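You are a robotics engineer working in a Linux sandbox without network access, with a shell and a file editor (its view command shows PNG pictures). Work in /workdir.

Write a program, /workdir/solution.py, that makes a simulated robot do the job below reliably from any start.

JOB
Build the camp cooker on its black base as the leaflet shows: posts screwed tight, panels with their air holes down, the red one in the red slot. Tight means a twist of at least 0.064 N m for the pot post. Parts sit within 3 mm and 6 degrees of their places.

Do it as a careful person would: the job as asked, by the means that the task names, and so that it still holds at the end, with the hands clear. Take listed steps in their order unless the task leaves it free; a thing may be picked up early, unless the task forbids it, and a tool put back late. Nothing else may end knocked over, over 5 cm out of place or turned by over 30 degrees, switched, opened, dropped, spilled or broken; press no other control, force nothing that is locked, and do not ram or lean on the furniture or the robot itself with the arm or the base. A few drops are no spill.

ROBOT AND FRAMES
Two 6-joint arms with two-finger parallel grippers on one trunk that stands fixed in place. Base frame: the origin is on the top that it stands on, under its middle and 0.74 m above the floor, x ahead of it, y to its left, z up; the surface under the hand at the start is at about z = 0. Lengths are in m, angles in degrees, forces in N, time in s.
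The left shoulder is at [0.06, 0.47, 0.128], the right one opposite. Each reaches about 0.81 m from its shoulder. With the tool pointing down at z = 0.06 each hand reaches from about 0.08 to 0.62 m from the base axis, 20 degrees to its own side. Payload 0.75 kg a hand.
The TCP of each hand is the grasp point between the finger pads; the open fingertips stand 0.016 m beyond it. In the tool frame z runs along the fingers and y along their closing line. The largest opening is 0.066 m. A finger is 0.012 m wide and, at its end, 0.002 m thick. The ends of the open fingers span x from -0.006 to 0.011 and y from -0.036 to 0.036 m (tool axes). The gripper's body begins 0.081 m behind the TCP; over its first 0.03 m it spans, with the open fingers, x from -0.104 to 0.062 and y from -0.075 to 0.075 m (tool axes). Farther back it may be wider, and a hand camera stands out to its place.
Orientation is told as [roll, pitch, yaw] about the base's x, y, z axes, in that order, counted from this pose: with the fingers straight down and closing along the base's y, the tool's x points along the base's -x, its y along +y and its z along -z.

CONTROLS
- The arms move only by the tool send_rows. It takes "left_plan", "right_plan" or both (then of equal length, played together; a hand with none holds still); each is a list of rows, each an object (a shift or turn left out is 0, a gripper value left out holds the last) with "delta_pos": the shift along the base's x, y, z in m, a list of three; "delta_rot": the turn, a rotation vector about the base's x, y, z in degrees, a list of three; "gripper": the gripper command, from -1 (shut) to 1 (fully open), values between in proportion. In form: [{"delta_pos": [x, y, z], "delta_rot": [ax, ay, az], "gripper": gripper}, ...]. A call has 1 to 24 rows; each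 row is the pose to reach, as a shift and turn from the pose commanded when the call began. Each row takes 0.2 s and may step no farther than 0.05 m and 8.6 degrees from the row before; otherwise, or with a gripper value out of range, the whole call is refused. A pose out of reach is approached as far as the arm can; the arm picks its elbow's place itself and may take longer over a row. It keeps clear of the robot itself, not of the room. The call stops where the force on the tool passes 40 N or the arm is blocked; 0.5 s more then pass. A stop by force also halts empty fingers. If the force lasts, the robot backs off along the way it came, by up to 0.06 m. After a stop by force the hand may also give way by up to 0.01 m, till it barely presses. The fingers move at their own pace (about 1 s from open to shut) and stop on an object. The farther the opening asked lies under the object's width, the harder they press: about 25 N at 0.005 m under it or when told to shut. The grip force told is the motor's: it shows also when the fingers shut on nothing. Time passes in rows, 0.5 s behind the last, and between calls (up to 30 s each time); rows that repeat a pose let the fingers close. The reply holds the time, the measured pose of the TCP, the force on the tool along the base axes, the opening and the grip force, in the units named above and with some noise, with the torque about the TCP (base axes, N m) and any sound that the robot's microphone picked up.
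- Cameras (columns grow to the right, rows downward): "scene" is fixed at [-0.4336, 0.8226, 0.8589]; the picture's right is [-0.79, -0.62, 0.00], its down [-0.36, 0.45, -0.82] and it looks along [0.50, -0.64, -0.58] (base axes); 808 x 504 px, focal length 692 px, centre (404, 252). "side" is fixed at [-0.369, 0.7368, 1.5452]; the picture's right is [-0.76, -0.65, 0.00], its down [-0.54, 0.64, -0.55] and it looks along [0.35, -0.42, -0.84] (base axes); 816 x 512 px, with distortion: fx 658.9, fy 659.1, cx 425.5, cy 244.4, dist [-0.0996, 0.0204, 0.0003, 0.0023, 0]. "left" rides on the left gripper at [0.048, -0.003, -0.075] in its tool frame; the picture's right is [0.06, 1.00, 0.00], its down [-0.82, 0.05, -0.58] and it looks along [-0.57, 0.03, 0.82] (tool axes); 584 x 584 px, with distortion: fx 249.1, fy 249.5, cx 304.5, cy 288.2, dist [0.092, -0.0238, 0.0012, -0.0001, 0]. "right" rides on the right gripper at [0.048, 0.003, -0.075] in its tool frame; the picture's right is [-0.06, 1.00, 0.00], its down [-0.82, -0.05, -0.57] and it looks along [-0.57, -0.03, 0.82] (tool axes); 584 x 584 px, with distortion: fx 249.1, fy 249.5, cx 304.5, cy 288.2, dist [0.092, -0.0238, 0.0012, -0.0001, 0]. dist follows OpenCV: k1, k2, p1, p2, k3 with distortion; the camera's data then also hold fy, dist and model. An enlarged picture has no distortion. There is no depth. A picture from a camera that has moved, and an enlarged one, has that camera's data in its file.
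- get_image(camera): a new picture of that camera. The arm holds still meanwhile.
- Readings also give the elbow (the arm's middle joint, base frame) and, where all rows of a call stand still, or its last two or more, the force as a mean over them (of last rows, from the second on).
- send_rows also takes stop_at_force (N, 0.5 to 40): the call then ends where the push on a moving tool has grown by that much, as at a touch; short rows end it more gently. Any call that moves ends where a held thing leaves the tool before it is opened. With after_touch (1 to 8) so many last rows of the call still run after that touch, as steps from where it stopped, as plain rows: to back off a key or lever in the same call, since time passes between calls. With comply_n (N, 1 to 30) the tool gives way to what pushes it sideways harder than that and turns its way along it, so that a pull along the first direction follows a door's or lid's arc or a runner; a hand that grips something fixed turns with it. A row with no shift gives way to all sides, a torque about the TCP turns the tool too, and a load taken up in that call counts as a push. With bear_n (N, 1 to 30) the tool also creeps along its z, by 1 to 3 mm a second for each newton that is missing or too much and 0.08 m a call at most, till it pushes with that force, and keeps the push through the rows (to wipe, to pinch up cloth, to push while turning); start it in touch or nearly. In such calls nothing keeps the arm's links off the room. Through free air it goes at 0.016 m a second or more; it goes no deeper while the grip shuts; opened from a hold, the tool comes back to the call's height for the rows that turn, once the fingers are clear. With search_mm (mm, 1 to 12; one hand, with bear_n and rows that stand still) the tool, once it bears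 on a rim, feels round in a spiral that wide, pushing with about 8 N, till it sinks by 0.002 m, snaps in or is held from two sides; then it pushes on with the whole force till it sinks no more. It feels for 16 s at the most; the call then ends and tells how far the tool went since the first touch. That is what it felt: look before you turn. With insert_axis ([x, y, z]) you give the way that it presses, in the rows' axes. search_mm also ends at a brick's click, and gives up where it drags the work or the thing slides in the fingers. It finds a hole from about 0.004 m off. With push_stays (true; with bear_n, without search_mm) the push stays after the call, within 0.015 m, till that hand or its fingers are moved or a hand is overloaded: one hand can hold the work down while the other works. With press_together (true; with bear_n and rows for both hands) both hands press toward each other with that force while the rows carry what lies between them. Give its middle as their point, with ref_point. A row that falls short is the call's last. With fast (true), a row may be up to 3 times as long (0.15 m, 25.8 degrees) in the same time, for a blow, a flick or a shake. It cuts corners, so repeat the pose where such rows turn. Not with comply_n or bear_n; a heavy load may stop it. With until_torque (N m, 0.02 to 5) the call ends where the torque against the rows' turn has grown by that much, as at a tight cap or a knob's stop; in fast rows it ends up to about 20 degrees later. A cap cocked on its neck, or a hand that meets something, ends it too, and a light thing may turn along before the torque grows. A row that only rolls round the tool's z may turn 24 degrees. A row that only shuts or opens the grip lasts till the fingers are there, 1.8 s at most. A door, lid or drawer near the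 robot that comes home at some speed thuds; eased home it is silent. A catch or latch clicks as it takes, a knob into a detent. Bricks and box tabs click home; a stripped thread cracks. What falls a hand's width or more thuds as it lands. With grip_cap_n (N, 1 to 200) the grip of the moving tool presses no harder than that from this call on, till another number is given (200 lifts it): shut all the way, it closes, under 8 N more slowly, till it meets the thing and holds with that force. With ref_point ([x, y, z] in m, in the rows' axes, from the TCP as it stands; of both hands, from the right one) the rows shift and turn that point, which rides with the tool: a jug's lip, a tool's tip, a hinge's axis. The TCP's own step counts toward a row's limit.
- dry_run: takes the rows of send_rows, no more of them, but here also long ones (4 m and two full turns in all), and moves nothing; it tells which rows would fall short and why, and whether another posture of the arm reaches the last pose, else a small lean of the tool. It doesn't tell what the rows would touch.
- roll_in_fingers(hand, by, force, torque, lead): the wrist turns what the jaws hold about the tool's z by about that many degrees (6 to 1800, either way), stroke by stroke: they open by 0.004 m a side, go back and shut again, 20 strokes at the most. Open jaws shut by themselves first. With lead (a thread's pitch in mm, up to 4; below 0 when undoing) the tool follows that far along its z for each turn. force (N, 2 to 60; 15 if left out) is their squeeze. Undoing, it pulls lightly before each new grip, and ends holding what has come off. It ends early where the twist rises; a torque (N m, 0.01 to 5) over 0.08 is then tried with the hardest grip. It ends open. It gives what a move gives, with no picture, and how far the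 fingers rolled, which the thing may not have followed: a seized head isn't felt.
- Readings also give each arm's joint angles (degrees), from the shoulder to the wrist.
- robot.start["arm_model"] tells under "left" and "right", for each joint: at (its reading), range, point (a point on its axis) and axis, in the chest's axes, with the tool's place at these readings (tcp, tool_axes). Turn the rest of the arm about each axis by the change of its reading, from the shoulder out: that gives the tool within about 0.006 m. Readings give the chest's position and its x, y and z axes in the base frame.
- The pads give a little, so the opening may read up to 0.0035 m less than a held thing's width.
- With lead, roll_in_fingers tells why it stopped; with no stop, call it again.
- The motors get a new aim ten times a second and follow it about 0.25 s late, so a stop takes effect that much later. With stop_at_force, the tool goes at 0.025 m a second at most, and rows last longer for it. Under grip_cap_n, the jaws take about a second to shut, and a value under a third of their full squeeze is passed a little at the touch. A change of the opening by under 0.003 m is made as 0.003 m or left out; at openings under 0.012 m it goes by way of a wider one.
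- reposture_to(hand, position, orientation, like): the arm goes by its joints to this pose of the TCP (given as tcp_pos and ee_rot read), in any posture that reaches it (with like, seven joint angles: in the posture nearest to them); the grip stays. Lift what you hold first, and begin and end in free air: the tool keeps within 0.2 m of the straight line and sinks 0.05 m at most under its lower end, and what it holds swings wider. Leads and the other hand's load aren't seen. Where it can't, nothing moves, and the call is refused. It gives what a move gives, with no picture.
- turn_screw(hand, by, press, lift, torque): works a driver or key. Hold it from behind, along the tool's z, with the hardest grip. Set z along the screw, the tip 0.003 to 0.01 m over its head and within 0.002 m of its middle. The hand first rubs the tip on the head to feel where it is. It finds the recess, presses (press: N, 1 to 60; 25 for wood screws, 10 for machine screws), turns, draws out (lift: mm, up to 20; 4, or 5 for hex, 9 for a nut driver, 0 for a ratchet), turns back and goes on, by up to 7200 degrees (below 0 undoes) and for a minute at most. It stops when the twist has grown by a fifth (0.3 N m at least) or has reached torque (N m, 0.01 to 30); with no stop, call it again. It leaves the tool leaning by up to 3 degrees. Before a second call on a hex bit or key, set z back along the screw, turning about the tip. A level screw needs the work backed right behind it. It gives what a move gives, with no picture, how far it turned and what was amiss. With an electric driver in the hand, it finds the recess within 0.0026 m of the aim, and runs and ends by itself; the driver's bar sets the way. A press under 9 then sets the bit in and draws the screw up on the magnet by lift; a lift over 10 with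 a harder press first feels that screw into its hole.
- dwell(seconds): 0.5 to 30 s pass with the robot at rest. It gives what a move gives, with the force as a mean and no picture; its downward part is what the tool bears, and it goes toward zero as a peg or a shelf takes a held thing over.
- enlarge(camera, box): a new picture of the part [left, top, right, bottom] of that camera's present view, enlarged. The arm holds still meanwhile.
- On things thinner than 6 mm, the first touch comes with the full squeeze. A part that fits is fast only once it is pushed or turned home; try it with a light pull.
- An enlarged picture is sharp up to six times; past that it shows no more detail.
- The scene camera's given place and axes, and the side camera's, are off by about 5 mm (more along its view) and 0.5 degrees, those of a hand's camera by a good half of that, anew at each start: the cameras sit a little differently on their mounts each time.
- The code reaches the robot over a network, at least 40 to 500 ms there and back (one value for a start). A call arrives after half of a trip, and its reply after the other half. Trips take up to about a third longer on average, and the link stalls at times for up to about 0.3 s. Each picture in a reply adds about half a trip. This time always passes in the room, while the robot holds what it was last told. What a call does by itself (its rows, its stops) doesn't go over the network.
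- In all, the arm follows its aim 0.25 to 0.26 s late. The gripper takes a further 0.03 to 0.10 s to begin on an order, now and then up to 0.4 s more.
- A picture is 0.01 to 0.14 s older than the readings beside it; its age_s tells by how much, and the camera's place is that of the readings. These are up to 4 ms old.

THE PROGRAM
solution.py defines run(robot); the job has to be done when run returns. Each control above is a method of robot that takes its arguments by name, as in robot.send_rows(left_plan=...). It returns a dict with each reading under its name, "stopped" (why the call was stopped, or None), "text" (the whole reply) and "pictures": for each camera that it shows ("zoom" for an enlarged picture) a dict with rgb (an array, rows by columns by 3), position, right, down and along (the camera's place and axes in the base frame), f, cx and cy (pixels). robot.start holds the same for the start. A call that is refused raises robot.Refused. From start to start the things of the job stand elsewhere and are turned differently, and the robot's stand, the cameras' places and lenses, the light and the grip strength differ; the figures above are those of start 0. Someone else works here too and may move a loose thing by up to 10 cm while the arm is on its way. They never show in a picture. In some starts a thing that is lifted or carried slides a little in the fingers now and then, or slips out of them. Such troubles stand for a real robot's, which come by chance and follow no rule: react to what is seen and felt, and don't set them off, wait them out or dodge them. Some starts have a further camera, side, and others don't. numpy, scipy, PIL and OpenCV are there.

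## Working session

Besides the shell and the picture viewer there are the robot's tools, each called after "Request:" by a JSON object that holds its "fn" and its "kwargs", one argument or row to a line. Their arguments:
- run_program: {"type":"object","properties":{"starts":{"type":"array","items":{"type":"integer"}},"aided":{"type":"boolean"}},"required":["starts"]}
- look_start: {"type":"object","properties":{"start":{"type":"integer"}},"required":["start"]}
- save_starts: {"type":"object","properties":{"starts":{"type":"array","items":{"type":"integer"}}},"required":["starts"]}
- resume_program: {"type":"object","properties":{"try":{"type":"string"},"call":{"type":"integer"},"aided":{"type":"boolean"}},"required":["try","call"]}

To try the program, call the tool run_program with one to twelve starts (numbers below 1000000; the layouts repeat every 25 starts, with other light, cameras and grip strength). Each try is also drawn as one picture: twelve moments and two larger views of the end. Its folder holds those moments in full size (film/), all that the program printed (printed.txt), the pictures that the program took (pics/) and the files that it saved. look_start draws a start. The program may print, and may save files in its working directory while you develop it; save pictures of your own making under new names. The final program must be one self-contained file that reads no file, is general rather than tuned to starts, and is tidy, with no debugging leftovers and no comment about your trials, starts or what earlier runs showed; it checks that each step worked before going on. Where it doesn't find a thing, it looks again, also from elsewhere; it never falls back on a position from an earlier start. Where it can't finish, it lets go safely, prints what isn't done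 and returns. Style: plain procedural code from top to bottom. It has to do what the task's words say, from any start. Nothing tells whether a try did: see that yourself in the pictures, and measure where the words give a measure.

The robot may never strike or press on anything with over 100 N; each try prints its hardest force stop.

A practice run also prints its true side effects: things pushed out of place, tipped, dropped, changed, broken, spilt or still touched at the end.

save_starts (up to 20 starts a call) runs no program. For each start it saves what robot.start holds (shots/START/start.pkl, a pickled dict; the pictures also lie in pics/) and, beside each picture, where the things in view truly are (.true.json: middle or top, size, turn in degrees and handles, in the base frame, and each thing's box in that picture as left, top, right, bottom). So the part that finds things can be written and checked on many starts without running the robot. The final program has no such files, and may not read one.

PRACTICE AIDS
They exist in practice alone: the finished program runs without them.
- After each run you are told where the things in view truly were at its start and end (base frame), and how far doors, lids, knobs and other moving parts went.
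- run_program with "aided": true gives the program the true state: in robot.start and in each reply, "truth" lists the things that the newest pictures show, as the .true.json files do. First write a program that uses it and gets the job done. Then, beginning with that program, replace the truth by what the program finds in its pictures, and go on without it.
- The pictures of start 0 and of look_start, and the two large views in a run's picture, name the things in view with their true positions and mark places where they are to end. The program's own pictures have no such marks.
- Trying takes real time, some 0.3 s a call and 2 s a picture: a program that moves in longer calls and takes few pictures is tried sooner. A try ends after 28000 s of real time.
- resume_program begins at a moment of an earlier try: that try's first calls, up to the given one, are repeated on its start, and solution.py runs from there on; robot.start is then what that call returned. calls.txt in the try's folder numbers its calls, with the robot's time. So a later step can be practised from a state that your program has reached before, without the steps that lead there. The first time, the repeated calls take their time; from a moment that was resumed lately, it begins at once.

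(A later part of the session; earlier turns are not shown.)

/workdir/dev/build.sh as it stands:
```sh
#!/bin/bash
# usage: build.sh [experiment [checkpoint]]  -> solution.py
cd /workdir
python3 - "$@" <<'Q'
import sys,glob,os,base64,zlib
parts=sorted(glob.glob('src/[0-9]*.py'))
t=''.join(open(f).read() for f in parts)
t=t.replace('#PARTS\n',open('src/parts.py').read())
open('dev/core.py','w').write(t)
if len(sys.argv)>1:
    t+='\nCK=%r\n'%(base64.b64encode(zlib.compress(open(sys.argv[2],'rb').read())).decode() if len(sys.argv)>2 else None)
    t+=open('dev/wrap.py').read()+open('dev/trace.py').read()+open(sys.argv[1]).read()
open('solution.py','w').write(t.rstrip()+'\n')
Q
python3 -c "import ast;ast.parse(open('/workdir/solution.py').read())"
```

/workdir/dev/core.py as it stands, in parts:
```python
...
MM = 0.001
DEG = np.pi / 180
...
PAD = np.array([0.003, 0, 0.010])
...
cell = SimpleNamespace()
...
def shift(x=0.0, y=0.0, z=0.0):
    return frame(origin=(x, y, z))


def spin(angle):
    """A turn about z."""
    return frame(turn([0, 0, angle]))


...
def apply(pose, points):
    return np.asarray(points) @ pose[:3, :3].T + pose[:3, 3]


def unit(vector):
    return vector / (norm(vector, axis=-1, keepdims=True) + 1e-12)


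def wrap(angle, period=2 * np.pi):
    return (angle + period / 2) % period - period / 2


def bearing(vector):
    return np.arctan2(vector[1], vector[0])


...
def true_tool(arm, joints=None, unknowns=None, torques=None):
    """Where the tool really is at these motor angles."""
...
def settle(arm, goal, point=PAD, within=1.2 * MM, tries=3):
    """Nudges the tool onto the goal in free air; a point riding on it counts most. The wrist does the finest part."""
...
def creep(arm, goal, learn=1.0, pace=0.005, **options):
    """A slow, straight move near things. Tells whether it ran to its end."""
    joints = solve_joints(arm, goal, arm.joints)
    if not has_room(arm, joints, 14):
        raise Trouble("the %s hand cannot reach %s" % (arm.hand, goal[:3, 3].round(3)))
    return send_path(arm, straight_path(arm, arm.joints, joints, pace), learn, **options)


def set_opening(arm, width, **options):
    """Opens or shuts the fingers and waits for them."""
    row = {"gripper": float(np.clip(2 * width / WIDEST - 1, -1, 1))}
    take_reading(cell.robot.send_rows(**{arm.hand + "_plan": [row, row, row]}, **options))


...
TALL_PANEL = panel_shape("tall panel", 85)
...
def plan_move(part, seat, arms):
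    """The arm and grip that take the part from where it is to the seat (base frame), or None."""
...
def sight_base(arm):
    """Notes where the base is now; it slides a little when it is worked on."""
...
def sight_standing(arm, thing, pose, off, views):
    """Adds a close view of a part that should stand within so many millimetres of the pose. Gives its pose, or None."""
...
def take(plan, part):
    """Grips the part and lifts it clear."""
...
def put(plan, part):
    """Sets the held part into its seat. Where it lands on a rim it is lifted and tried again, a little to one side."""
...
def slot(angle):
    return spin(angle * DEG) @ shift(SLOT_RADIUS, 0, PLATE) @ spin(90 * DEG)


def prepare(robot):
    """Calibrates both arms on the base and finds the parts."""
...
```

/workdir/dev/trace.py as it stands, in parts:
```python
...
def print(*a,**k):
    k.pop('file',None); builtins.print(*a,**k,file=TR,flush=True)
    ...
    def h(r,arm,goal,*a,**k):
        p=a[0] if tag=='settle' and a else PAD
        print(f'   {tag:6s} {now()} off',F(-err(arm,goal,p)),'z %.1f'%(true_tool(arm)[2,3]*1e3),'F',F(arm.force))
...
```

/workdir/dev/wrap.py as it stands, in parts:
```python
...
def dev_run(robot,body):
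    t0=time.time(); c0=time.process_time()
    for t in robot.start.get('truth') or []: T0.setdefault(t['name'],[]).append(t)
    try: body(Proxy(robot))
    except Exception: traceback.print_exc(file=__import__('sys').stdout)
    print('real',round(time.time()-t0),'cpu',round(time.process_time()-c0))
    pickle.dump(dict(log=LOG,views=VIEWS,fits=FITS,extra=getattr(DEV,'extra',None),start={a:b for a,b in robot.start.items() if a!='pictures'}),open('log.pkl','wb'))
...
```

```bash
cd /workdir && for s in 101 102 104; do echo == $s; grep -E '^LEAN|take |off_seat|Trace|Error|Trouble' runs/030_start$s/trace.txt | cut -c1-190; tail -3 runs/030_start$s/printed.txt | cut -c1-200; done
```

```text
== 101
 take tall panel c67 t147 left cost 1.0 at [404.6 156.8 9.0] grip [0.0 0.0 77.0] lean 10
   off_seat beside 0.6 above 3.3 tilt 0.2
   off_seat beside 1.8 above 1.8 tilt 1.9
LEAN centre   v37 p -0.4 h 3.4 Fz 1 | p -0.4 h 2.4 Fz 6 | open p 1.4 c94 t224 top out 8.84 along 0.3 yaw 0.03 truth 6
LEAN twist    v42 p -0.5 h 3.8 Fz 1 | p -0.1 h 0.2 Fz 3 | open p 4.2 c112 t252 top out -0.20 along 0.4 yaw 0.58 truth 0
LEAN twisthang v47 p -0.2 h 2.8 Fz 3 | open p 1.3 c129 t278 top out -0.15 along 0.3 yaw 0.62 truth 0
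LEAN bank     v52 p -0.5 h 2.1 Fz -1 | p -0.5 h 0.8 Fz 5 | open p -2.4 c149 t308 top out 8.74 along 0.5 yaw 0.02 truth 6
LEAN bankhang v57 p -0.7 h 2.3 Fz -1 | open p 15.7 c168 t337 top out 8.82 along -0.7 yaw 0.03 truth 6
LEAN hang     v62 p 0.9 h 2.1 Fz 0 | open p 8.4 c186 t363 top out 8.87 along 0.5 yaw 0.02 truth 6
LEAN centre   v67 p -0.0 h 3.6 Fz -2 | p -0.5 h 0.3 Fz 0 | open p 1.0 c202 t388 top out -6.83 along 0.5 yaw 0.00 truth 5
LEAN twist    v72 p -0.9 h 3.1 Fz 1 | p -0.8 h 2.9 Fz 3 | open p 5.9 c222 t418 top out 8.78 along 0.2 yaw 0.02 truth 6
LEAN twisthang v77 p -0.6 h 1.6 Fz 3 | open p 3.8 c238 t443 top out 8.84 along 0.1 yaw 0.05 truth 6
LEAN bank     v82 p -0.6 h 2.4 Fz 1 | p -0.3 h 0.9 Fz 4 | open p -2.6 c256 t471 top out 8.81 along 0.1 yaw 0.02 truth 6
LEAN bankhang v87 p -0.6 h 1.9 Fz 5 | open p -2.6 c274 t500 top out 8.82 along -0.4 yaw 0.00 truth 6
LEAN hang     v92 p 0.7 h 2.6 Fz 1 | open p 7.0 c293 t528 top out 8.73 along -0.7 yaw 0.02 truth 6
LEAN bankhang v97 p 0.9 h 1.0 Fz -2 | open p 15.1 c310 t554 top out 8.79 along -0.7 yaw -0.01 truth 6
 take tall panel c310 t554 left cost 0.8 at [403.4 246.7 9.0] grip [0.0 0.0 77.0] lean 0
   off_seat beside 0.7 above 5.3 tilt 0.4
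   off_seat beside 1.3 above 0.5 tilt 0.6
LEAN centre   v105 p 0.4 h 4.0 Fz 0 | p 0.1 h 0.2 Fz 6 | open p 0.2 c336 t605 top out -0.62 along -0.7 yaw 0.05 truth 0
LEAN twist    v110 p -0.4 h 2.4 Fz -1 | p -0.1 h 1.0 Fz 3 | open p -0.1 c354 t632 top out -9.27 along -0.5 yaw -0.04 truth 6
LEAN twisthang v115 p 0.2 h 0.7 Fz 0 | open p 0.1 c372 t660 top out -9.20 along -0.2 yaw -0.01 truth 6
LEAN bank     v120 p 0.9 h 2.0 Fz -1 | p 0.5 h 0.8 Fz 3 | open p 3.1 c390 t687 top out 2.63 along -0.7 yaw 0.01 truth 2
LEAN bankhang v125 p 2.2 h 1.5 Fz -0 | open p 4.3 c406 t711 top out 8.79 along -0.7 yaw 0.03 truth 6
LEAN hang     v130 p 2.1 h 2.1 Fz -1 | open p 3.4 c422 t735 top out 8.69 along -0.6 yaw 0.04 truth 6
LEAN twist    v135 p 0.3 h 1.8 Fz 2 | p -1.1 h 0.1 Fz 7 | open p -1.7 c440 t763 top out -2.40 along -0.6 yaw 0.58 truth 2
 take tall panel c440 t763 left cost 2.9 at [402.9 291.8 9.0] grip [0.0 0.0 77.0] lean 30
   off_seat beside 1.1 above 4.0 tilt 0.3
   off_seat beside 0.9 above 0.4 tilt 0.2
LEAN bank     v143 p -1.4 h 2.3 Fz -3 | p 0.9 h 0.6 Fz 6 | open p 14.6 c469 t820 top out 8.99 along 0.5 yaw 0.01 truth 6
LEAN watch60 c472 t826 top out 8.79 along -0.7 yaw 0.03 truth 6
LEAN watch120 c476 t836 top out -2.37 along -0.5 yaw 0.56 truth 2
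LEAN watch0 c479 t842 top out 9.02 along 0.4 yaw 0.01 truth 6
LEAN watch60 c484 t910 top out 8.83 along -0.8 yaw 0.03 truth 6
LEAN watch120 c488 t919 top out -2.45 along -0.5 yaw 0.58 truth 2
LEAN watch0 c491 t926 top out 8.98 along 0.3 yaw 0.01 truth 6
LEAN watch60 c496 t993 top out 8.84 along -0.8 yaw 0.02 truth 6
LEAN watch120 c500 t1003 top out -2.35 along -0.6 yaw 0.58 truth 2
LEAN watch0 c503 t1009 top out 9.01 along 0.3 yaw -0.00 truth 6
LEAN watch60 c508 t1077 top out 8.89 along -0.8 yaw 0.04 truth 6
LEAN watch120 c512 t1087 top out -2.40 along -0.6 yaw 0.58 truth 2
LEAN watch0 c515 t1093 top out 8.96 along 0.4 yaw 0.02 truth 6
LEAN watch60 c520 t1161 top out 8.76 along -0.8 yaw 0.02 truth 6
LEAN watch120 c524 t1171 top out -2.34 along -0.5 yaw 0.57 truth 2
LEAN watch0 c527 t1177 top out 8.91 along 0.4 yaw -0.00 truth 6
LEAN watch60 c532 t1245 top out 8.77 along -0.8 yaw 0.02 truth 6
LEAN watch120 c536 t1254 top out -2.49 along -0.5 yaw 0.58 truth 2
LEAN watch0 c539 t1260 top out 8.98 along 0.4 yaw -0.02 truth 6
== 102
 take tall panel c65 t119 left cost 1.0 at [396.2 159.9 9.0] grip [0.0 0.0 77.0] lean 10
   off_seat beside 0.9 above 6.3 tilt 0.1
   off_seat beside 0.5 above 0.4 tilt 0.2
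LEAN centre   v36 p -0.1 h 2.0 Fz -1 | p -0.6 h 0.2 Fz 1 | open p -0.2 c91 t184 top out 0.01 along 0.4 yaw -0.02 truth 0
LEAN twist    v41 p -0.3 h 2.8 Fz 2 | p -0.7 h 2.1 Fz 4 | open p -0.2 c110 t206 top out 8.99 along 0.2 yaw 0.04 truth 6
LEAN twisthang v46 p -0.6 h 2.9 Fz 4 | open p 6.2 c127 t226 top out 8.94 along -0.0 yaw 0.04 truth 6
LEAN bank     v51 p -0.4 h 2.2 Fz -3 | p -0.5 h 0.4 Fz 0 | open p 15.5 c144 t245 top out 8.92 along -0.6 yaw -0.00 truth 6
LEAN bankhang v56 p -1.2 h 1.3 Fz 1 | open p 15.6 c162 t265 top out 8.95 along -0.5 yaw -0.00 truth 6
LEAN hang     v61 p 1.4 h 1.4 Fz -1 | open p 10.3 c178 t283 top out 8.88 along -0.6 yaw 0.01 truth 6
LEAN centre   v66 p -0.1 h 4.1 Fz -1 | p -0.9 h -0.1 Fz 4 | open p -0.4 c192 t299 top out 8.95 along 0.5 yaw 0.05 truth 6
LEAN twist    v71 p -0.7 h 1.6 Fz -5 | p -0.8 h 1.3 Fz -0 | open p -0.4 c210 t320 top out -9.04 along -0.4 yaw -0.03 truth 6
LEAN twisthang v76 p -0.6 h 2.3 Fz 3 | open p 1.4 c227 t340 top out -0.07 along -0.9 yaw 0.67 truth 0
LEAN bank     v81 p -1.2 h 2.6 Fz 1 | p -0.9 h -0.2 Fz 2 | open p -3.3 c246 t362 top out 8.95 along -0.6 yaw -0.00 truth 6
LEAN bankhang v86 p -0.9 h 1.2 Fz 1 | open p -3.0 c263 t382 top out 8.92 along 0.1 yaw 0.05 truth 6
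LEAN hang     v91 p 1.0 h 2.2 Fz -2 | open p 7.4 c280 t402 top out 8.98 along -0.6 yaw 0.05 truth 6
LEAN bankhang v96 p -0.6 h 1.4 Fz 0 | open p 15.6 c297 t421 top out 8.96 along -0.9 yaw 0.02 truth 6
 take tall panel c297 t421 left cost 0.7 at [395.0 249.5 9.0] grip [0.0 0.0 77.0] lean 0
   off_seat beside 1.3 above 6.1 tilt 0.2
   off_seat beside 1.4 above 0.2 tilt 0.7
LEAN centre   v104 p 1.2 h 2.2 Fz -1 | p 0.2 h -0.3 Fz 8 | open p 0.3 c325 t464 top out 8.66 along -1.0 yaw 0.00 truth 6
LEAN twist    v109 p -0.2 h 3.7 Fz 1 | p -0.8 h 0.1 Fz 6 | open p -1.4 c344 t487 top out -9.35 along -0.9 yaw 0.00 truth 6
LEAN twisthang v114 p -0.1 h 1.7 Fz -2 | open p -1.0 c361 t506 top out 8.68 along 0.3 yaw 0.00 truth 6
LEAN bank     v119 p 1.9 h 3.9 Fz -0 | p 1.6 h 0.5 Fz 7 | open p -0.0 c379 t528 top out -9.36 along -0.8 yaw -0.05 truth 6
LEAN bankhang v124 p 1.7 h 0.7 Fz -1 | open p 5.1 c397 t549 top out 2.04 along -0.9 yaw -0.02 truth 1
LEAN hang     v129 p 2.9 h 2.4 Fz -1 | open p 2.7 c413 t567 top out 8.62 along -0.2 yaw 0.04 truth 6
LEAN twist    v134 p 0.3 h 2.5 Fz 1 | p -0.2 h 0.3 Fz 6 | open p -0.4 c430 t587 top out -0.32 along -0.8 yaw 0.63 truth 0
 take tall panel c430 t587 left cost 2.2 at [393.4 339.6 9.0] grip [0.0 0.0 77.0] lean 30
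   off_seat beside 1.4 above 6.3 tilt 0.1
   off_seat beside 1.6 above 3.6 tilt 2.9
LEAN bank     v143 p -2.3 h 3.5 Fz 5 | p -1.4 h 3.2 Fz 10 | open p 13.5 c462 t637 top out 9.02 along 0.4 yaw -0.02 truth 6
LEAN watch60 c465 t642 top out 8.94 along -1.0 yaw 0.06 truth 6
LEAN watch120 c469 t650 top out -0.30 along -0.8 yaw 0.59 truth 0
LEAN watch0 c472 t655 top out 9.06 along 0.4 yaw -0.01 truth 6
LEAN watch60 c477 t720 top out 9.01 along -0.9 yaw 0.05 truth 6
LEAN watch120 c481 t728 top out -0.24 along -0.8 yaw 0.62 truth 0
LEAN watch0 c484 t733 top out 9.10 along 0.4 yaw -0.02 truth 6
LEAN watch60 c489 t799 top out 8.89 along -0.9 yaw 0.03 truth 6
LEAN watch120 c493 t807 top out -0.29 along -0.8 yaw 0.64 truth 0
LEAN watch0 c496 t812 top out 9.04 along 0.4 yaw -0.02 truth 6
LEAN watch60 c501 t878 top out 8.91 along -0.9 yaw 0.00 truth 6
LEAN watch120 c505 t886 top out -0.33 along -0.8 yaw 0.60 truth 0
LEAN watch0 c508 t891 top out 9.02 along 0.4 yaw -0.02 truth 6
LEAN watch60 c513 t957 top out 8.93 along -0.9 yaw 0.06 truth 6
LEAN watch120 c517 t965 top out -0.36 along -0.8 yaw 0.60 truth 0
LEAN watch0 c520 t970 top out 8.98 along 0.4 yaw -0.02 truth 6
LEAN watch60 c525 t1036 top out 8.91 along -1.0 yaw 0.03 truth 6
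LEAN watch120 c529 t1044 top out -0.23 along -0.8 yaw 0.55 truth 0
LEAN watch0 c532 t1048 top out 8.99 along 0.4 yaw -0.02 truth 6
== 104
 take tall panel c66 t118 left cost 0.5 at [381.2 213.5 9.0] grip [0.0 0.0 77.0] lean 0
   off_seat beside 0.8 above 8.0 tilt 0.1
   off_seat beside 0.5 above 0.4 tilt 0.2
LEAN centre   v36 p -0.6 h 4.1 Fz 0 | p -0.2 h 0.4 Fz 2 | open p 0.2 c91 t182 top out -9.21 along -0.7 yaw 0.03 truth 6
LEAN twist    v41 p 0.2 h 3.4 Fz -1 | p 0.0 h 2.8 Fz 6 | open p -0.1 c108 t202 top out -2.36 along -0.2 yaw 0.52 truth 2
LEAN twisthang v46 p 0.3 h 1.4 Fz 5 | open p 0.5 c124 t220 top out -0.25 along -0.2 yaw 0.67 truth 0
LEAN bank     v51 p -0.6 h 3.1 Fz 0 | p -0.0 h 0.7 Fz 5 | open p 15.9 c143 t241 top out 8.80 along -0.5 yaw 0.01 truth 6
LEAN bankhang v56 p -0.6 h 1.4 Fz -2 | open p 15.8 c161 t261 top out 8.77 along -0.7 yaw 0.02 truth 6
LEAN hang     v61 p 1.6 h 1.1 Fz -2 | open p 7.4 c179 t281 top out 2.81 along -0.7 yaw 0.03 truth 2
LEAN centre   v66 p -0.0 h 3.6 Fz -0 | p -0.3 h 0.8 Fz 1 | open p -0.2 c197 t301 top out 8.81 along 0.6 yaw -0.01 truth 6
LEAN twist    v71 p 0.4 h 1.4 Fz -3 | p 0.2 h 1.4 Fz 2 | open p -0.7 c217 t324 top out -9.22 along 0.0 yaw -0.00 truth 6
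LEAN twisthang v76 p -0.0 h 2.4 Fz 0 | open p 0.7 c230 t338 top out 8.78 along -0.5 yaw 0.01 truth 6
LEAN bank     v81 p -0.7 h 2.4 Fz -2 | p -0.1 h 0.5 Fz 8 | open p 15.9 c248 t358 top out 8.73 along -0.7 yaw 0.02 truth 6
LEAN bankhang v86 p 0.6 h 0.7 Fz -4 | open p 15.9 c267 t379 top out 8.73 along -0.4 yaw -0.01 truth 6
LEAN hang     v91 p 1.8 h 0.6 Fz -2 | open p 6.0 c284 t398 top out 0.19 along -0.6 yaw -0.05 truth 0
LEAN bankhang v96 p 0.3 h 2.8 Fz 4 | open p 15.6 c303 t419 top out 8.77 along -0.7 yaw -0.00 truth 6
 take tall panel c303 t419 left cost 0.8 at [380.0 258.4 9.0] grip [0.0 0.0 77.0] lean 0
   off_seat beside 0.9 above 4.8 tilt 0.1
   off_seat beside 0.2 above 0.1 tilt 0.5
LEAN centre   v104 p -0.5 h 2.4 Fz -2 | p -0.3 h 0.5 Fz 0 | open p 0.2 c328 t458 top out 9.23 along 0.1 yaw 0.04 truth 6
LEAN twist    v109 p 0.1 h 2.6 Fz 2 | p -0.6 h 0.5 Fz 5 | open p 2.6 c346 t479 top out 9.13 along 0.6 yaw 0.05 truth 6
LEAN twisthang v114 p -1.0 h 1.9 Fz 5 | open p 1.1 c363 t498 top out 9.25 along -0.2 yaw 0.05 truth 6
LEAN bank     v119 p 0.5 h 3.3 Fz 4 | p 1.2 h 0.2 Fz 6 | open p 5.4 c383 t520 top out 9.22 along 0.3 yaw 0.02 truth 6
LEAN bankhang v124 p 1.9 h 2.4 Fz 1 | open p 6.1 c400 t539 top out 9.24 along 0.4 yaw 0.04 truth 6
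LEAN hang     v129 p 1.8 h 1.4 Fz 1 | open p 5.2 c417 t558 top out 9.11 along 0.1 yaw 0.04 truth 6
LEAN twist    v134 p -0.3 h 3.1 Fz 1 | p -1.2 h 1.3 Fz 5 | open p 0.8 c434 t578 top out 9.28 along 0.1 yaw 0.03 truth 6
 take tall panel c434 t578 left cost 1.6 at [379.2 303.3 9.0] grip [0.0 0.0 77.0] lean 20
   off_seat beside 0.6 above 4.8 tilt 0.2
   off_seat beside 1.5 above 0.2 tilt 0.2
LEAN bank     v142 p -0.6 h 1.3 Fz -1 | p 0.0 h 0.3 Fz 2 | open p 12.9 c462 t622 top out 8.87 along 0.7 yaw -0.01 truth 6
LEAN watch60 c465 t627 top out 8.87 along -0.6 yaw 0.01 truth 6
LEAN watch120 c469 t635 top out 9.14 along 0.2 yaw 0.05 truth 6
LEAN watch0 c472 t639 top out 8.83 along 0.5 yaw -0.02 truth 6
LEAN watch60 c477 t705 top out 8.78 along -0.6 yaw 0.01 truth 6
LEAN watch120 c481 t713 top out 9.27 along 0.1 yaw 0.02 truth 6
LEAN watch0 c484 t718 top out 8.69 along 0.5 yaw -0.02 truth 6
LEAN watch60 c489 t784 top out 8.78 along -0.6 yaw -0.01 truth 6
LEAN watch120 c493 t791 top out 9.16 along 0.1 yaw 0.04 truth 6
LEAN watch0 c496 t796 top out 8.86 along 0.5 yaw -0.02 truth 6
LEAN watch60 c501 t862 top out 8.76 along -0.6 yaw -0.04 truth 6
LEAN watch120 c505 t870 top out 9.26 along 0.1 yaw 0.04 truth 6
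LEAN watch0 c508 t874 top out 8.85 along 0.6 yaw -0.03 truth 6
LEAN watch60 c513 t940 top out 8.85 along -0.6 yaw 0.01 truth 6
LEAN watch120 c517 t948 top out 9.25 along 0.2 yaw 0.02 truth 6
LEAN watch0 c520 t952 top out 8.92 along 0.5 yaw -0.00 truth 6
LEAN watch60 c525 t1018 top out 8.77 along -0.6 yaw 0.00 truth 6
LEAN watch120 c529 t1026 top out 9.17 along 0.2 yaw 0.03 truth 6
LEAN watch0 c532 t1031 top out 8.81 along 0.5 yaw -0.00 truth 6
```

```bash
cd /workdir && cat > dev/e19.py <<'Q'
def lean(arm,seat):
    pose=sight_standing(arm,TALL_PANEL,cell.base@seat,0,[])
    if pose is None: return 'unseen'
    p=inv(cell.base)@pose; out=unit(np.r_[seat[:2,3],0]); top=apply(p,[0,0,.085])-apply(seat,[0,0,.085])
    yaw=wrap(bearing(p[:3,0])-bearing(seat[:3,0]),np.pi)/DEG
    return f'{top@out*1e3:5.1f}/{yaw:4.1f}'
def trial(plan,part,name,tw,width,caps,k):
    arm=plan.arm; seat=plan.seat; out=unit(np.r_[seat[:2,3],0]); pad=apply(seat@plan.grip,PAD)
    def goal(p=0,h=0,t=tw): return cell.base@shift(*(pad+out*p*MM+[0,0,h*MM]))@spin(t*DEG)@shift(*-pad)@seat@plan.grip
    def P(): return (apply(inv(cell.base)@true_tool(arm),PAD)-pad)@out*1e3
    set_opening(arm,0.026,grip_cap_n=200); creep(arm,goal(0,0,0)); creep(arm,goal(19*(-1)**k,0,0)); creep(arm,goal()); sight_base(arm)
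    settle(arm,goal(),PAD,0.8*MM,4); h=[f'{lean(arm,seat)} p {P():4.1f}']
    for cap in caps: set_opening(arm,width*MM,grip_cap_n=cap)
    h.append(f'held {lean(arm,seat)} p {P():4.1f} w {arm.opening*1e3:.1f} {cell.reading[arm.hand+"_finger_force"]}N')
    set_opening(arm,0.026); h.append(f'open {lean(arm,seat)} p {P():4.1f}')
    creep(arm,goal(0,30),pace=.008); sight_base(arm); h.append(f'up {lean(arm,seat)}')
    print(f'LEAN {name:7s} t{cell.reading["clock"]:.0f}',' | '.join(h))
S={'soft5':(5,0,[200,5,1]),'cap2':(5,0,[2,2]),'w3.5':(12,3.5,[2,2]),'full5':(5,0,[200]),'cap1':(12,0,[1,1]),'w4':(15,4,[200])}
def body(robot):
    prepare(robot); arm=cell.left; k=0
    for ang,names in ((60,list(S)*2),(120,list(S)),(0,list(S))):
        loose=[p for p in cell.parts if p.thing is TALL_PANEL and p.seat is None and p.pose is not None]
        if not loose: break
        part=min(loose,key=lambda p:p.pose[1,3]); plan=plan_move(part,slot(ang),[arm])
        if plan is None: continue
        take(plan,part); put(plan,part)
        creep(arm,shift(z=.001)@true_tool(arm),learn=0); set_opening(arm,0.026); part.pose,part.carrier=plan.seat,'base'
        for j,n in enumerate(names):
            trial(plan,part,n,*S[n],k+j//6); k+=1
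        part.seat=plan.seat
def run(robot): dev_run(robot,body)
Q
dev/build.sh dev/e19.py
```

```text
(no output)
```

Request:
{"fn": "run_program", "kwargs": {
  "starts": [101,102,104],
  "aided": true
}}

```text
start 101: the program ran to its end; ended at 1052 s after 596 calls; force stops 0; side effects: none; picture: runs/031_start101/film.png
truly, at the start (base frame, m): priming pan middle [0.143, -0.043, 0.008], turned 12.0 degrees; red can stove middle [0.443, -0.225, 0.032], turned -54.0 degrees; copper filler cover middle [0.34, -0.22, 0.018], turned -90.0 degrees; pot ring middle [0.217, -0.352, 0.02], turned -160.0 degrees; blue brew pot middle [0.41, -0.36, 0.044], turned -90.0 degrees; blue brew lid middle [0.254, 0.338, 0.024], turned -74.0 degrees; low windscreen panel middle [0.4, 0.1, 0.032], turned 0.0 degrees; tall windscreen panel middle [0.4, 0.147, 0.052], turned 0.0 degrees; tall windscreen panel middle [0.4, 0.192, 0.052], turned 0.0 degrees; tall windscreen panel middle [0.4, 0.237, 0.052], turned 0.0 degrees; tall windscreen panel middle [0.4, 0.282, 0.052], turned 0.0 degrees; tall windscreen panel middle [0.4, 0.327, 0.052], turned 0.0 degrees; pot post middle [0.265, 0.095, 0.051], turned -90.0 degrees; pot post middle [0.265, 0.15, 0.051], turned -90.0 degrees; pot post middle [0.265, 0.205, 0.051], turned -90.0 degrees; cooker base middle [0.335, -0.055, 0.02], turned -90.0 degrees
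truly, at the end (base frame, m): priming pan middle [0.143, -0.043, 0.008], turned 12.0 degrees; red can stove middle [0.443, -0.225, 0.032], turned -54.0 degrees; copper filler cover middle [0.34, -0.22, 0.018], turned -90.0 degrees; pot ring middle [0.217, -0.352, 0.02], turned -160.0 degrees; blue brew pot middle [0.41, -0.36, 0.044], turned -90.0 degrees; blue brew lid middle [0.254, 0.338, 0.024], turned -74.0 degrees; low windscreen panel middle [0.4, 0.1, 0.032], turned 0.0 degrees; tall windscreen panel middle [0.372, 0.009, 0.061], turned -30.0 degrees; tall windscreen panel middle [0.293, 0.016, 0.061], turned -150.0 degrees; tall windscreen panel middle [0.408, -0.049, 0.067], turned -89.0 degrees; tall windscreen panel middle [0.4, 0.284, 0.051], turned 0.0 degrees; tall windscreen panel middle [0.4, 0.329, 0.051], turned 0.0 degrees; pot post middle [0.265, 0.095, 0.051], turned -90.0 degrees; pot post middle [0.265, 0.15, 0.051], turned -90.0 degrees; pot post middle [0.265, 0.205, 0.051], turned -90.0 degrees; cooker base middle [0.335, -0.055, 0.02], turned -90.0 degrees

start 102: the program ran to its end; ended at 414 s after 273 calls; force stops 0; side effects: none; picture: runs/031_start102/film.png
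truly, at the start (base frame, m): priming pan middle [0.164, -0.205, 0.013], turned 167.0 degrees; red can stove middle [0.416, -0.244, 0.032], turned -176.0 degrees; copper filler cover middle [0.346, -0.207, 0.018], turned -73.0 degrees; pot ring middle [0.241, -0.333, 0.02], turned -178.0 degrees; blue brew pot middle [0.41, -0.359, 0.044], turned -90.0 degrees; blue brew lid middle [0.175, 0.337, 0.022], turned 166.0 degrees; low windscreen panel middle [0.4, 0.1, 0.032], turned 0.0 degrees; tall windscreen panel middle [0.4, 0.148, 0.052], turned 0.0 degrees; tall windscreen panel middle [0.4, 0.193, 0.052], turned 0.0 degrees; tall windscreen panel middle [0.4, 0.238, 0.052], turned 0.0 degrees; tall windscreen panel middle [0.4, 0.283, 0.052], turned 0.0 degrees; tall windscreen panel middle [0.4, 0.328, 0.052], turned 0.0 degrees; pot post middle [0.265, 0.095, 0.051], turned -90.0 degrees; pot post middle [0.265, 0.15, 0.051], turned -90.0 degrees; pot post middle [0.265, 0.205, 0.051], turned -90.0 degrees; cooker base middle [0.335, -0.055, 0.02], turned -90.0 degrees
truly, at the end (base frame, m): priming pan middle [0.163, -0.205, 0.013], turned 167.0 degrees; red can stove middle [0.416, -0.244, 0.032], turned -176.0 degrees; copper filler cover middle [0.346, -0.207, 0.018], turned -73.0 degrees; pot ring middle [0.241, -0.333, 0.02], turned -178.0 degrees; blue brew pot middle [0.41, -0.359, 0.044], turned -90.0 degrees; blue brew lid middle [0.175, 0.337, 0.022], turned 167.0 degrees; low windscreen panel middle [0.4, 0.1, 0.032], turned 0.0 degrees; tall windscreen panel middle [0.375, 0.017, 0.061], turned -30.0 degrees; tall windscreen panel middle [0.4, 0.194, 0.051], turned 0.0 degrees; tall windscreen panel middle [0.4, 0.239, 0.051], turned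 0.0 degrees; tall windscreen panel middle [0.4, 0.284, 0.051], turned 0.0 degrees; tall windscreen panel middle [0.4, 0.329, 0.051], turned 0.0 degrees; pot post middle [0.265, 0.095, 0.051], turned -90.0 degrees; pot post middle [0.265, 0.15, 0.051], turned -90.0 degrees; pot post middle [0.265, 0.205, 0.051], turned -90.0 degrees; checked dish towel middle [0.636, 0.402, 0.024], its own corners [[0.645, 0.27, 0.001], [0.587, 0.369, 0.001], [0.707, 0.518, 0.001], [0.688, 0.362, 0.014]], 19% lying open
Traceback (most recent call last):
  File "solution.py", line 1504, in dev_run
    try: body(Proxy(robot))
         ~~~~^^^^^^^^^^^^^^
  File "solution.py", line 1589, in body
    take(plan,part); put(plan,part)
    ~~~~^^^^^^^^^^^
  File "solution.py", line 1538, in g
    r=f(*a,**k)
  File "solution.py", line 1181, in take
    raise Lost("the %s is not where it was" % thing.name)
<run_path>.Lost: the tall panel is not where it was

start 104: the program ran to its end; ended at 711 s after 506 calls; force stops 0; side effects: none; picture: runs/031_start104/film.png
truly, at the start (base frame, m): priming pan middle [0.192, -0.039, 0.017], turned -103.0 degrees; red can stove middle [0.43, -0.17, 0.032], turned -90.0 degrees; copper filler cover middle [0.351, -0.196, 0.018], turned 154.0 degrees; pot ring middle [0.215, -0.344, 0.02], turned 143.0 degrees; blue brew pot middle [0.41, -0.31, 0.044], turned -90.0 degrees; blue brew lid middle [0.227, 0.338, 0.024], turned -76.0 degrees; low windscreen panel middle [0.4, 0.15, 0.032], turned 0.0 degrees; tall windscreen panel middle [0.4, 0.197, 0.052], turned 0.0 degrees; tall windscreen panel middle [0.4, 0.242, 0.052], turned 0.0 degrees; tall windscreen panel middle [0.4, 0.287, 0.052], turned 0.0 degrees; tall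 windscreen panel middle [0.4, 0.332, 0.052], turned 0.0 degrees; tall windscreen panel middle [0.4, 0.377, 0.052], turned 0.0 degrees; pot post middle [0.265, 0.145, 0.051], turned -90.0 degrees; pot post middle [0.265, 0.2, 0.051], turned -90.0 degrees; pot post middle [0.265, 0.255, 0.051], turned -90.0 degrees; cooker base middle [0.335, -0.005, 0.02], turned -90.0 degrees
truly, at the end (base frame, m): priming pan middle [0.192, -0.039, 0.017], turned -103.0 degrees; red can stove middle [0.43, -0.17, 0.032], turned -90.0 degrees; copper filler cover middle [0.351, -0.196, 0.018], turned 154.0 degrees; pot ring middle [0.215, -0.344, 0.02], turned 143.0 degrees; blue brew pot middle [0.41, -0.309, 0.044], turned -90.0 degrees; blue brew lid middle [0.227, 0.338, 0.024], turned -76.0 degrees; low windscreen panel middle [0.4, 0.15, 0.032], turned 0.0 degrees; tall windscreen panel middle [0.376, 0.066, 0.061], turned -30.0 degrees; tall windscreen panel middle [0.296, 0.064, 0.062], turned -149.0 degrees; tall windscreen panel middle [0.417, -0.005, 0.061], turned -90.0 degrees; tall windscreen panel middle [0.4, 0.334, 0.051], turned 0.0 degrees; tall windscreen panel middle [0.4, 0.379, 0.051], turned 0.0 degrees; pot post middle [0.265, 0.145, 0.051], turned -90.0 degrees; pot post middle [0.265, 0.2, 0.051], turned -90.0 degrees; pot post middle [0.265, 0.255, 0.051], turned -90.0 degrees; cooker base middle [0.335, -0.005, 0.02], turned -90.0 degrees
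```

```bash
cd /workdir; for s in 101 102 104; do echo == $s; grep -E '^LEAN|take |off_seat|Trace|Error|Trouble' runs/031_start$s/trace.txt | cut -c1-170; done
```

```text
== 101
 take tall panel c68 t148 left cost 1.2 at [402.7 161.1 9.0] grip [0.0 0.0 77.0] lean 10
   off_seat beside 0.5 above 8.1 tilt 0.1
   off_seat beside 0.6 above 1.0 tilt 0.6
LEAN soft5   t235   8.6/-0.0 p  0.9 | held  -1.7/ 0.8 p -1.3 w 2.6 2.8N | open  -0.1/ 0.6 p -0.4 | up  -0.2/ 0.6
LEAN cap2    t265  -9.4/ 0.0 p  0.2 | held  -0.5/ 0.8 p -0.3 w 2.2 3.6N | open  -0.3/ 0.7 p -0.4 | up  -0.3/ 0.7
LEAN w3.5    t294   8.3/ 0.0 p  0.9 | held  -0.3/ 1.1 p -0.3 w 4.0 3.3N | open   1.7/ 0.6 p -0.8 | up   1.7/ 0.5
LEAN full5   t318  -9.0/-0.0 p  1.1 | held   0.3/ 0.8 p  0.4 w 1.4 26.1N | open   8.7/ 0.0 p  0.5 | up   8.8/ 0.0
LEAN cap1    t345   8.8/ 0.1 p  0.4 | held  -1.9/ 0.8 p -1.6 w 4.2 2.4N | open  -0.6/ 0.6 p -2.4 | up  -0.2/ 0.5
LEAN w4      t367  -9.2/ 0.1 p -0.1 | held  -1.0/ 0.9 p -0.9 w 4.0 24.2N | open   8.7/ 0.1 p -1.2 | up   8.7/ 0.0
LEAN soft5   t394  -9.1/ 0.0 p  1.2 | held   2.1/ 0.9 p  1.9 w 2.6 2.6N | open   8.7/ 0.0 p  2.1 | up   8.7/ 0.0
LEAN cap2    t423   8.5/ 0.0 p  0.5 | held  -0.1/ 0.8 p  0.1 w 2.4 2.9N | open  -0.6/ 0.6 p  0.2 | up  -0.3/ 0.6
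LEAN w3.5    t449  -9.3/-0.0 p  0.8 | held  -0.7/ 0.9 p -0.6 w 4.2 2.9N | open   8.8/ 0.0 p -1.4 | up   8.7/-0.0
LEAN full5   t471   8.8/ 0.1 p  0.8 | held  -0.3/ 0.9 p -0.1 w 1.4 25.8N | open  -0.1/ 0.7 p -0.6 | up  -0.1/ 0.6
LEAN cap1    t497  -9.2/ 0.0 p  0.7 | held  -0.1/ 0.9 p -0.1 w 4.0 3.4N | open   8.9/-0.0 p  1.2 | up   8.7/ 0.0
LEAN w4      t519   8.7/ 0.0 p  0.2 | held  -0.2/ 0.9 p -0.1 w 5.0 2.0N | open  -9.0/ 0.1 p -1.4 | up  -9.3/-0.1
 take tall panel c272 t519 left cost 0.8 at [401.8 206.0 9.0] grip [0.0 0.0 77.0] lean 0
   off_seat beside 1.6 above 9.6 tilt 0.3
   off_seat beside 1.5 above 0.4 tilt 0.4
LEAN soft5   t586   8.6/ 0.0 p -1.2 | held  -0.4/ 0.7 p -0.5 w 2.4 3.0N | open  -0.3/ 0.8 p -0.6 | up  -0.2/ 0.8
LEAN cap2    t613  -9.6/ 0.0 p -0.7 | held  -0.5/ 0.7 p -0.6 w 2.6 3.1N | open  -9.2/-0.0 p -1.4 | up  -9.4/ 0.0
LEAN w3.5    t643   8.6/ 0.1 p -1.3 | held  -1.4/ 0.8 p -1.4 w 4.2 2.6N | open   8.5/ 0.0 p -2.2 | up   8.8/ 0.1
LEAN full5   t665  -9.2/-0.0 p -0.4 | held   0.3/ 0.8 p  0.1 w 1.6 26.2N | open  -9.0/-0.0 p  1.0 | up  -9.2/-0.0
LEAN cap1    t694   8.8/ 0.1 p -1.2 | held   0.3/ 0.8 p  0.2 w 3.8 3.1N | open  -0.3/ 0.7 p  0.1 | up  -0.1/ 0.6
LEAN w4      t717  -9.3/ 0.0 p -0.9 | held  -0.3/ 0.8 p -0.4 w 4.8 2.6N | open   8.8/-0.0 p -0.1 | up   8.7/ 0.0
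 take tall panel c387 t717 left cost 2.6 at [401.0 251.0 9.0] grip [0.0 0.0 77.0] lean 30
   off_seat beside 1.3 above 11.7 tilt 0.7
   off_seat beside 1.6 above 11.4 tilt 0.5
   off_seat beside 2.1 above 13.0 tilt 0.6
   off_seat beside 3.6 above 14.2 tilt 1.1
   off_seat beside 4.1 above 13.6 tilt 0.9
   off_seat beside 5.2 above 12.6 tilt 0.5
   off_seat beside 2.4 above 10.2 tilt 0.5
   off_seat beside 1.7 above 9.7 tilt 0.5
   off_seat beside 1.5 above 10.3 tilt 0.4
   off_seat beside 0.7 above 9.7 tilt 0.4
   off_seat beside 2.2 above 9.8 tilt 0.4
   off_seat beside 12.3 above 10.6 tilt 20.8
   off_seat beside 1.9 above 10.4 tilt 0.1
   off_seat beside 2.2 above 8.8 tilt 3.3
   off_seat beside 2.1 above 8.3 tilt 0.7
   off_seat beside 5.8 above 9.7 tilt 3.8
   off_seat beside 3.6 above 14.1 tilt 0.9
   off_seat beside 13.6 above 12.4 tilt 5.8
   off_seat beside 2.5 above 10.5 tilt 0.3
   off_seat beside 3.4 above 5.4 tilt 7.9
   off_seat beside 3.7 above 8.9 tilt 0.4
   off_seat beside 8.4 above 7.6 tilt 2.3
   off_seat beside 1.7 above 9.4 tilt 0.4
   off_seat beside 5.3 above 10.1 tilt 0.4
   off_seat beside 2.3 above 8.5 tilt 0.1
   off_seat beside 3.1 above 1.5 tilt 0.8
LEAN soft5   t916 unseen p  1.3 | held unseen p -0.8 w 2.4 3.0N | open unseen p -1.1 | up unseen
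LEAN cap2    t945 unseen p  0.0 | held unseen p -0.4 w 1.8 10.2N | open unseen p -1.0 | up unseen
LEAN w3.5    t975 unseen p  0.3 | held -14.2/-0.1 p  0.0 w 4.2 3.6N | open unseen p -0.7 | up unseen
LEAN full5   t998  -8.0/-1.6 p  1.5 | held unseen p  2.3 w 1.4 25.6N | open unseen p  1.7 | up unseen
LEAN cap1    t1029 unseen p -0.3 | held unseen p -0.6 w 4.2 3.0N | open unseen p -0.4 | up unseen
LEAN w4      t1050 unseen p  0.4 | held unseen p -3.5 w 4.2 22.6N | open unseen p -3.1 | up  -8.3/-0.7
== 102
 take tall panel c65 t118 left cost 1.0 at [398.3 157.3 9.0] grip [0.0 0.0 77.0] lean 10
   off_seat beside 1.3 above 7.7 tilt 0.2
   off_seat beside 0.4 above 0.2 tilt 0.1
LEAN soft5   t196   9.0/ 0.0 p  0.2 | held  -1.0/ 0.7 p -0.8 w 2.4 3.5N | open   8.9/ 0.1 p -0.1 | up   9.0/ 0.0
LEAN cap2    t216  -9.0/ 0.0 p  0.4 | held   0.2/ 0.8 p  0.2 w 1.7 13.4N | open   0.1/ 0.7 p  1.1 | up   0.0/ 0.7
LEAN w3.5    t236   9.2/ 0.1 p  0.1 | held  -0.4/ 0.8 p -0.3 w 4.1 3.1N | open  -0.1/ 0.6 p -0.3 | up  -0.1/ 0.6
LEAN full5   t255  -9.2/-0.0 p  0.5 | held  -0.1/ 0.8 p -0.1 w 1.5 33.0N | open  -0.3/ 0.8 p -0.2 | up  -0.0/ 0.7
LEAN cap1    t277   8.9/ 0.0 p -0.0 | held   0.8/ 1.0 p  0.6 w 4.1 3.7N | open   0.1/ 0.6 p  1.4 | up  -0.1/ 0.6
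LEAN w4      t295  -9.0/ 0.0 p  0.6 | held  -0.3/ 0.9 p -0.2 w 3.9 30.9N | open  -0.1/ 0.5 p -0.1 | up  -0.1/ 0.6
LEAN soft5   t314  -9.2/-0.0 p  0.7 | held   0.5/ 0.8 p  0.5 w 2.6 3.7N | open  -0.8/ 0.6 p  0.7 | up  -0.1/ 0.6
LEAN cap2    t333   9.0/ 0.0 p  0.6 | held  -1.0/ 0.7 p -0.8 w 2.4 3.4N | open  -0.1/ 0.7 p -0.5 | up   0.0/ 0.7
LEAN w3.5    t354  -9.1/ 0.0 p  0.7 | held   1.2/ 0.9 p  0.9 w 4.1 3.6N | open  -0.6/ 0.6 p  0.9 | up  -0.1/ 0.5
LEAN full5   t371   8.9/ 0.1 p  1.0 | held  -0.2/ 0.8 p -0.0 w 1.4 33.0N | open  -0.1/ 0.8 p  0.3 | up  -0.1/ 0.7
LEAN cap1    t391  -9.1/ 0.0 p  0.1 | held   0.7/ 1.1 p  0.6 w 4.1 3.6N | open  -9.2/ 0.1 p  1.5 | up  -9.1/ 0.0
LEAN w4      t408   8.9/ 0.1 p  0.3 | held  -1.2/ 0.8 p -1.1 w 3.9 33.4N | open   9.0/ 0.1 p -0.1 | up   8.9/ 0.0
 take tall panel c270 t408 left cost 0.8 at [398.2 247.2 9.0] grip [0.0 0.0 77.0] lean 0
== 104
 take tall panel c66 t117 left cost 0.5 at [385.4 211.6 9.0] grip [0.0 0.0 77.0] lean 0
   off_seat beside 0.6 above 7.3 tilt 0.3
   off_seat beside 0.5 above 1.4 tilt 0.3
LEAN soft5   t193   8.8/-0.0 p  0.7 | held   1.0/ 0.6 p  0.2 w 2.6 3.2N | open  -8.9/ 0.0 p  1.1 | up  -9.3/-0.0
LEAN cap2    t213  -9.2/-0.0 p -0.0 | held   1.9/ 0.6 p  1.4 w 2.6 1.8N | open   8.8/ 0.0 p  0.9 | up   8.7/-0.0
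LEAN w3.5    t232   8.9/ 0.0 p  0.3 | held  -0.9/ 0.8 p -1.2 w 4.1 3.9N | open   8.8/-0.0 p -1.3 | up   8.7/-0.0
LEAN full5   t249  -9.3/ 0.0 p -0.5 | held  -0.1/ 0.8 p -0.4 w 1.5 32.6N | open  -0.5/ 0.5 p -0.2 | up  -0.2/ 0.6
LEAN cap1    t272   8.6/-0.1 p -0.8 | held   0.3/ 0.9 p -0.1 w 4.1 3.7N | open  -1.0/ 0.4 p  0.0 | up  -0.3/ 0.4
LEAN w4      t290  -9.0/-0.0 p -0.3 | held   0.6/ 0.8 p  0.2 w 4.8 3.1N | open  -9.3/-0.0 p -0.3 | up  -9.2/ 0.0
LEAN soft5   t309  -9.3/ 0.0 p  0.1 | held   1.2/ 0.8 p  0.8 w 2.6 3.0N | open   8.7/-0.0 p  0.5 | up   8.8/-0.0
LEAN cap2    t332   8.7/ 0.0 p -1.1 | held   0.6/ 0.7 p  0.2 w 2.6 1.8N | open  -2.3/ 0.5 p -0.0 | up  -2.2/ 0.6
LEAN w3.5    t351  -9.4/ 0.0 p -0.5 | held   1.3/ 0.7 p  0.8 w 4.1 3.3N | open  -0.6/ 0.5 p  1.0 | up  -0.3/ 0.5
LEAN full5   t369   8.8/-0.0 p -0.2 | held  -0.2/ 0.8 p -0.6 w 1.5 33.0N | open  -0.1/ 0.8 p  0.5 | up  -0.3/ 0.8
LEAN cap1    t391  -8.8/ 0.0 p  0.3 | held   1.0/ 0.8 p  0.5 w 4.1 3.3N | open   0.3/ 0.6 p  1.7 | up  -0.3/ 0.5
LEAN w4      t409   8.9/ 0.0 p  0.1 | held  -0.0/ 0.8 p -0.5 w 4.8 3.6N | open   8.9/ 0.0 p  0.4 | up   8.8/ 0.0
 take tall panel c276 t409 left cost 0.8 at [384.7 256.7 9.0] grip [0.0 0.0 77.0] lean 0
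   off_seat beside 1.4 above 4.5 tilt 0.3
   off_seat beside 0.9 above 0.3 tilt 0.5
LEAN soft5   t458   9.0/ 0.0 p  1.2 | held   0.4/ 0.7 p  0.7 w 2.2 3.7N | open   8.9/ 0.0 p  0.3 | up   9.2/ 0.0
LEAN cap2    t476  -8.8/ 0.0 p -0.2 | held   0.3/ 0.7 p  0.6 w 2.2 4.4N | open  -2.1/ 0.5 p  0.7 | up  -1.9/ 0.5
LEAN w3.5    t497   9.4/ 0.0 p  1.6 | held   0.2/ 0.8 p  0.5 w 4.1 4.0N | open   9.2/ 0.1 p  0.4 | up   9.3/ 0.0
LEAN full5   t517  -8.9/ 0.0 p  1.5 | held   1.0/ 0.8 p  1.3 w 1.5 32.7N | open  -0.0/ 0.5 p  1.7 | up   0.3/ 0.5
LEAN cap1    t540   9.1/ 0.0 p  1.1 | held   1.3/ 0.7 p  1.4 w 4.1 3.3N | open  -0.2/ 0.5 p  1.3 | up   0.3/ 0.5
LEAN w4      t555  -8.9/-0.0 p  0.2 | held   0.1/ 0.8 p  0.4 w 4.8 2.8N | open   2.2/ 0.6 p  0.5 | up   2.4/ 0.5
 take tall panel c388 t555 left cost 2.0 at [384.0 301.6 9.0] grip [0.0 0.0 77.0] lean 20
   off_seat beside 0.5 above 7.1 tilt 0.2
   off_seat beside 1.2 above 2.0 tilt 0.6
LEAN soft5   t611   9.1/-0.0 p -1.6 | held  -2.6/ 0.6 p -2.7 w 2.6 3.5N | open  -2.6/ 0.5 p -2.7 | up  -2.6/ 0.5
LEAN cap2    t634  -9.3/-0.0 p -0.8 | held  -0.6/ 0.8 p -0.9 w 2.2 3.7N | open  -9.3/-0.0 p -1.1 | up  -9.1/-0.0
LEAN w3.5    t653   9.1/ 0.0 p -0.8 | held  -0.4/ 0.8 p -0.7 w 4.1 4.0N | open   0.1/ 0.5 p -1.8 | up  -0.2/ 0.5
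LEAN full5   t670  -9.2/ 0.0 p -0.7 | held  -0.5/ 0.8 p -0.8 w 1.5 33.3N | open  -0.2/ 0.6 p  0.8 | up  -0.2/ 0.6
LEAN cap1    t690   9.1/ 0.0 p -1.2 | held  -3.4/ 0.5 p -3.5 w 4.1 3.3N | open  -9.2/ 0.0 p -3.6 | up  -9.2/ 0.1
LEAN w4      t711  -9.2/-0.0 p -0.8 | held  -2.0/ 0.7 p -2.1 w 5.6 0.0N | open   8.8/-0.1 p -1.6 | up   8.9/ 0.0
```

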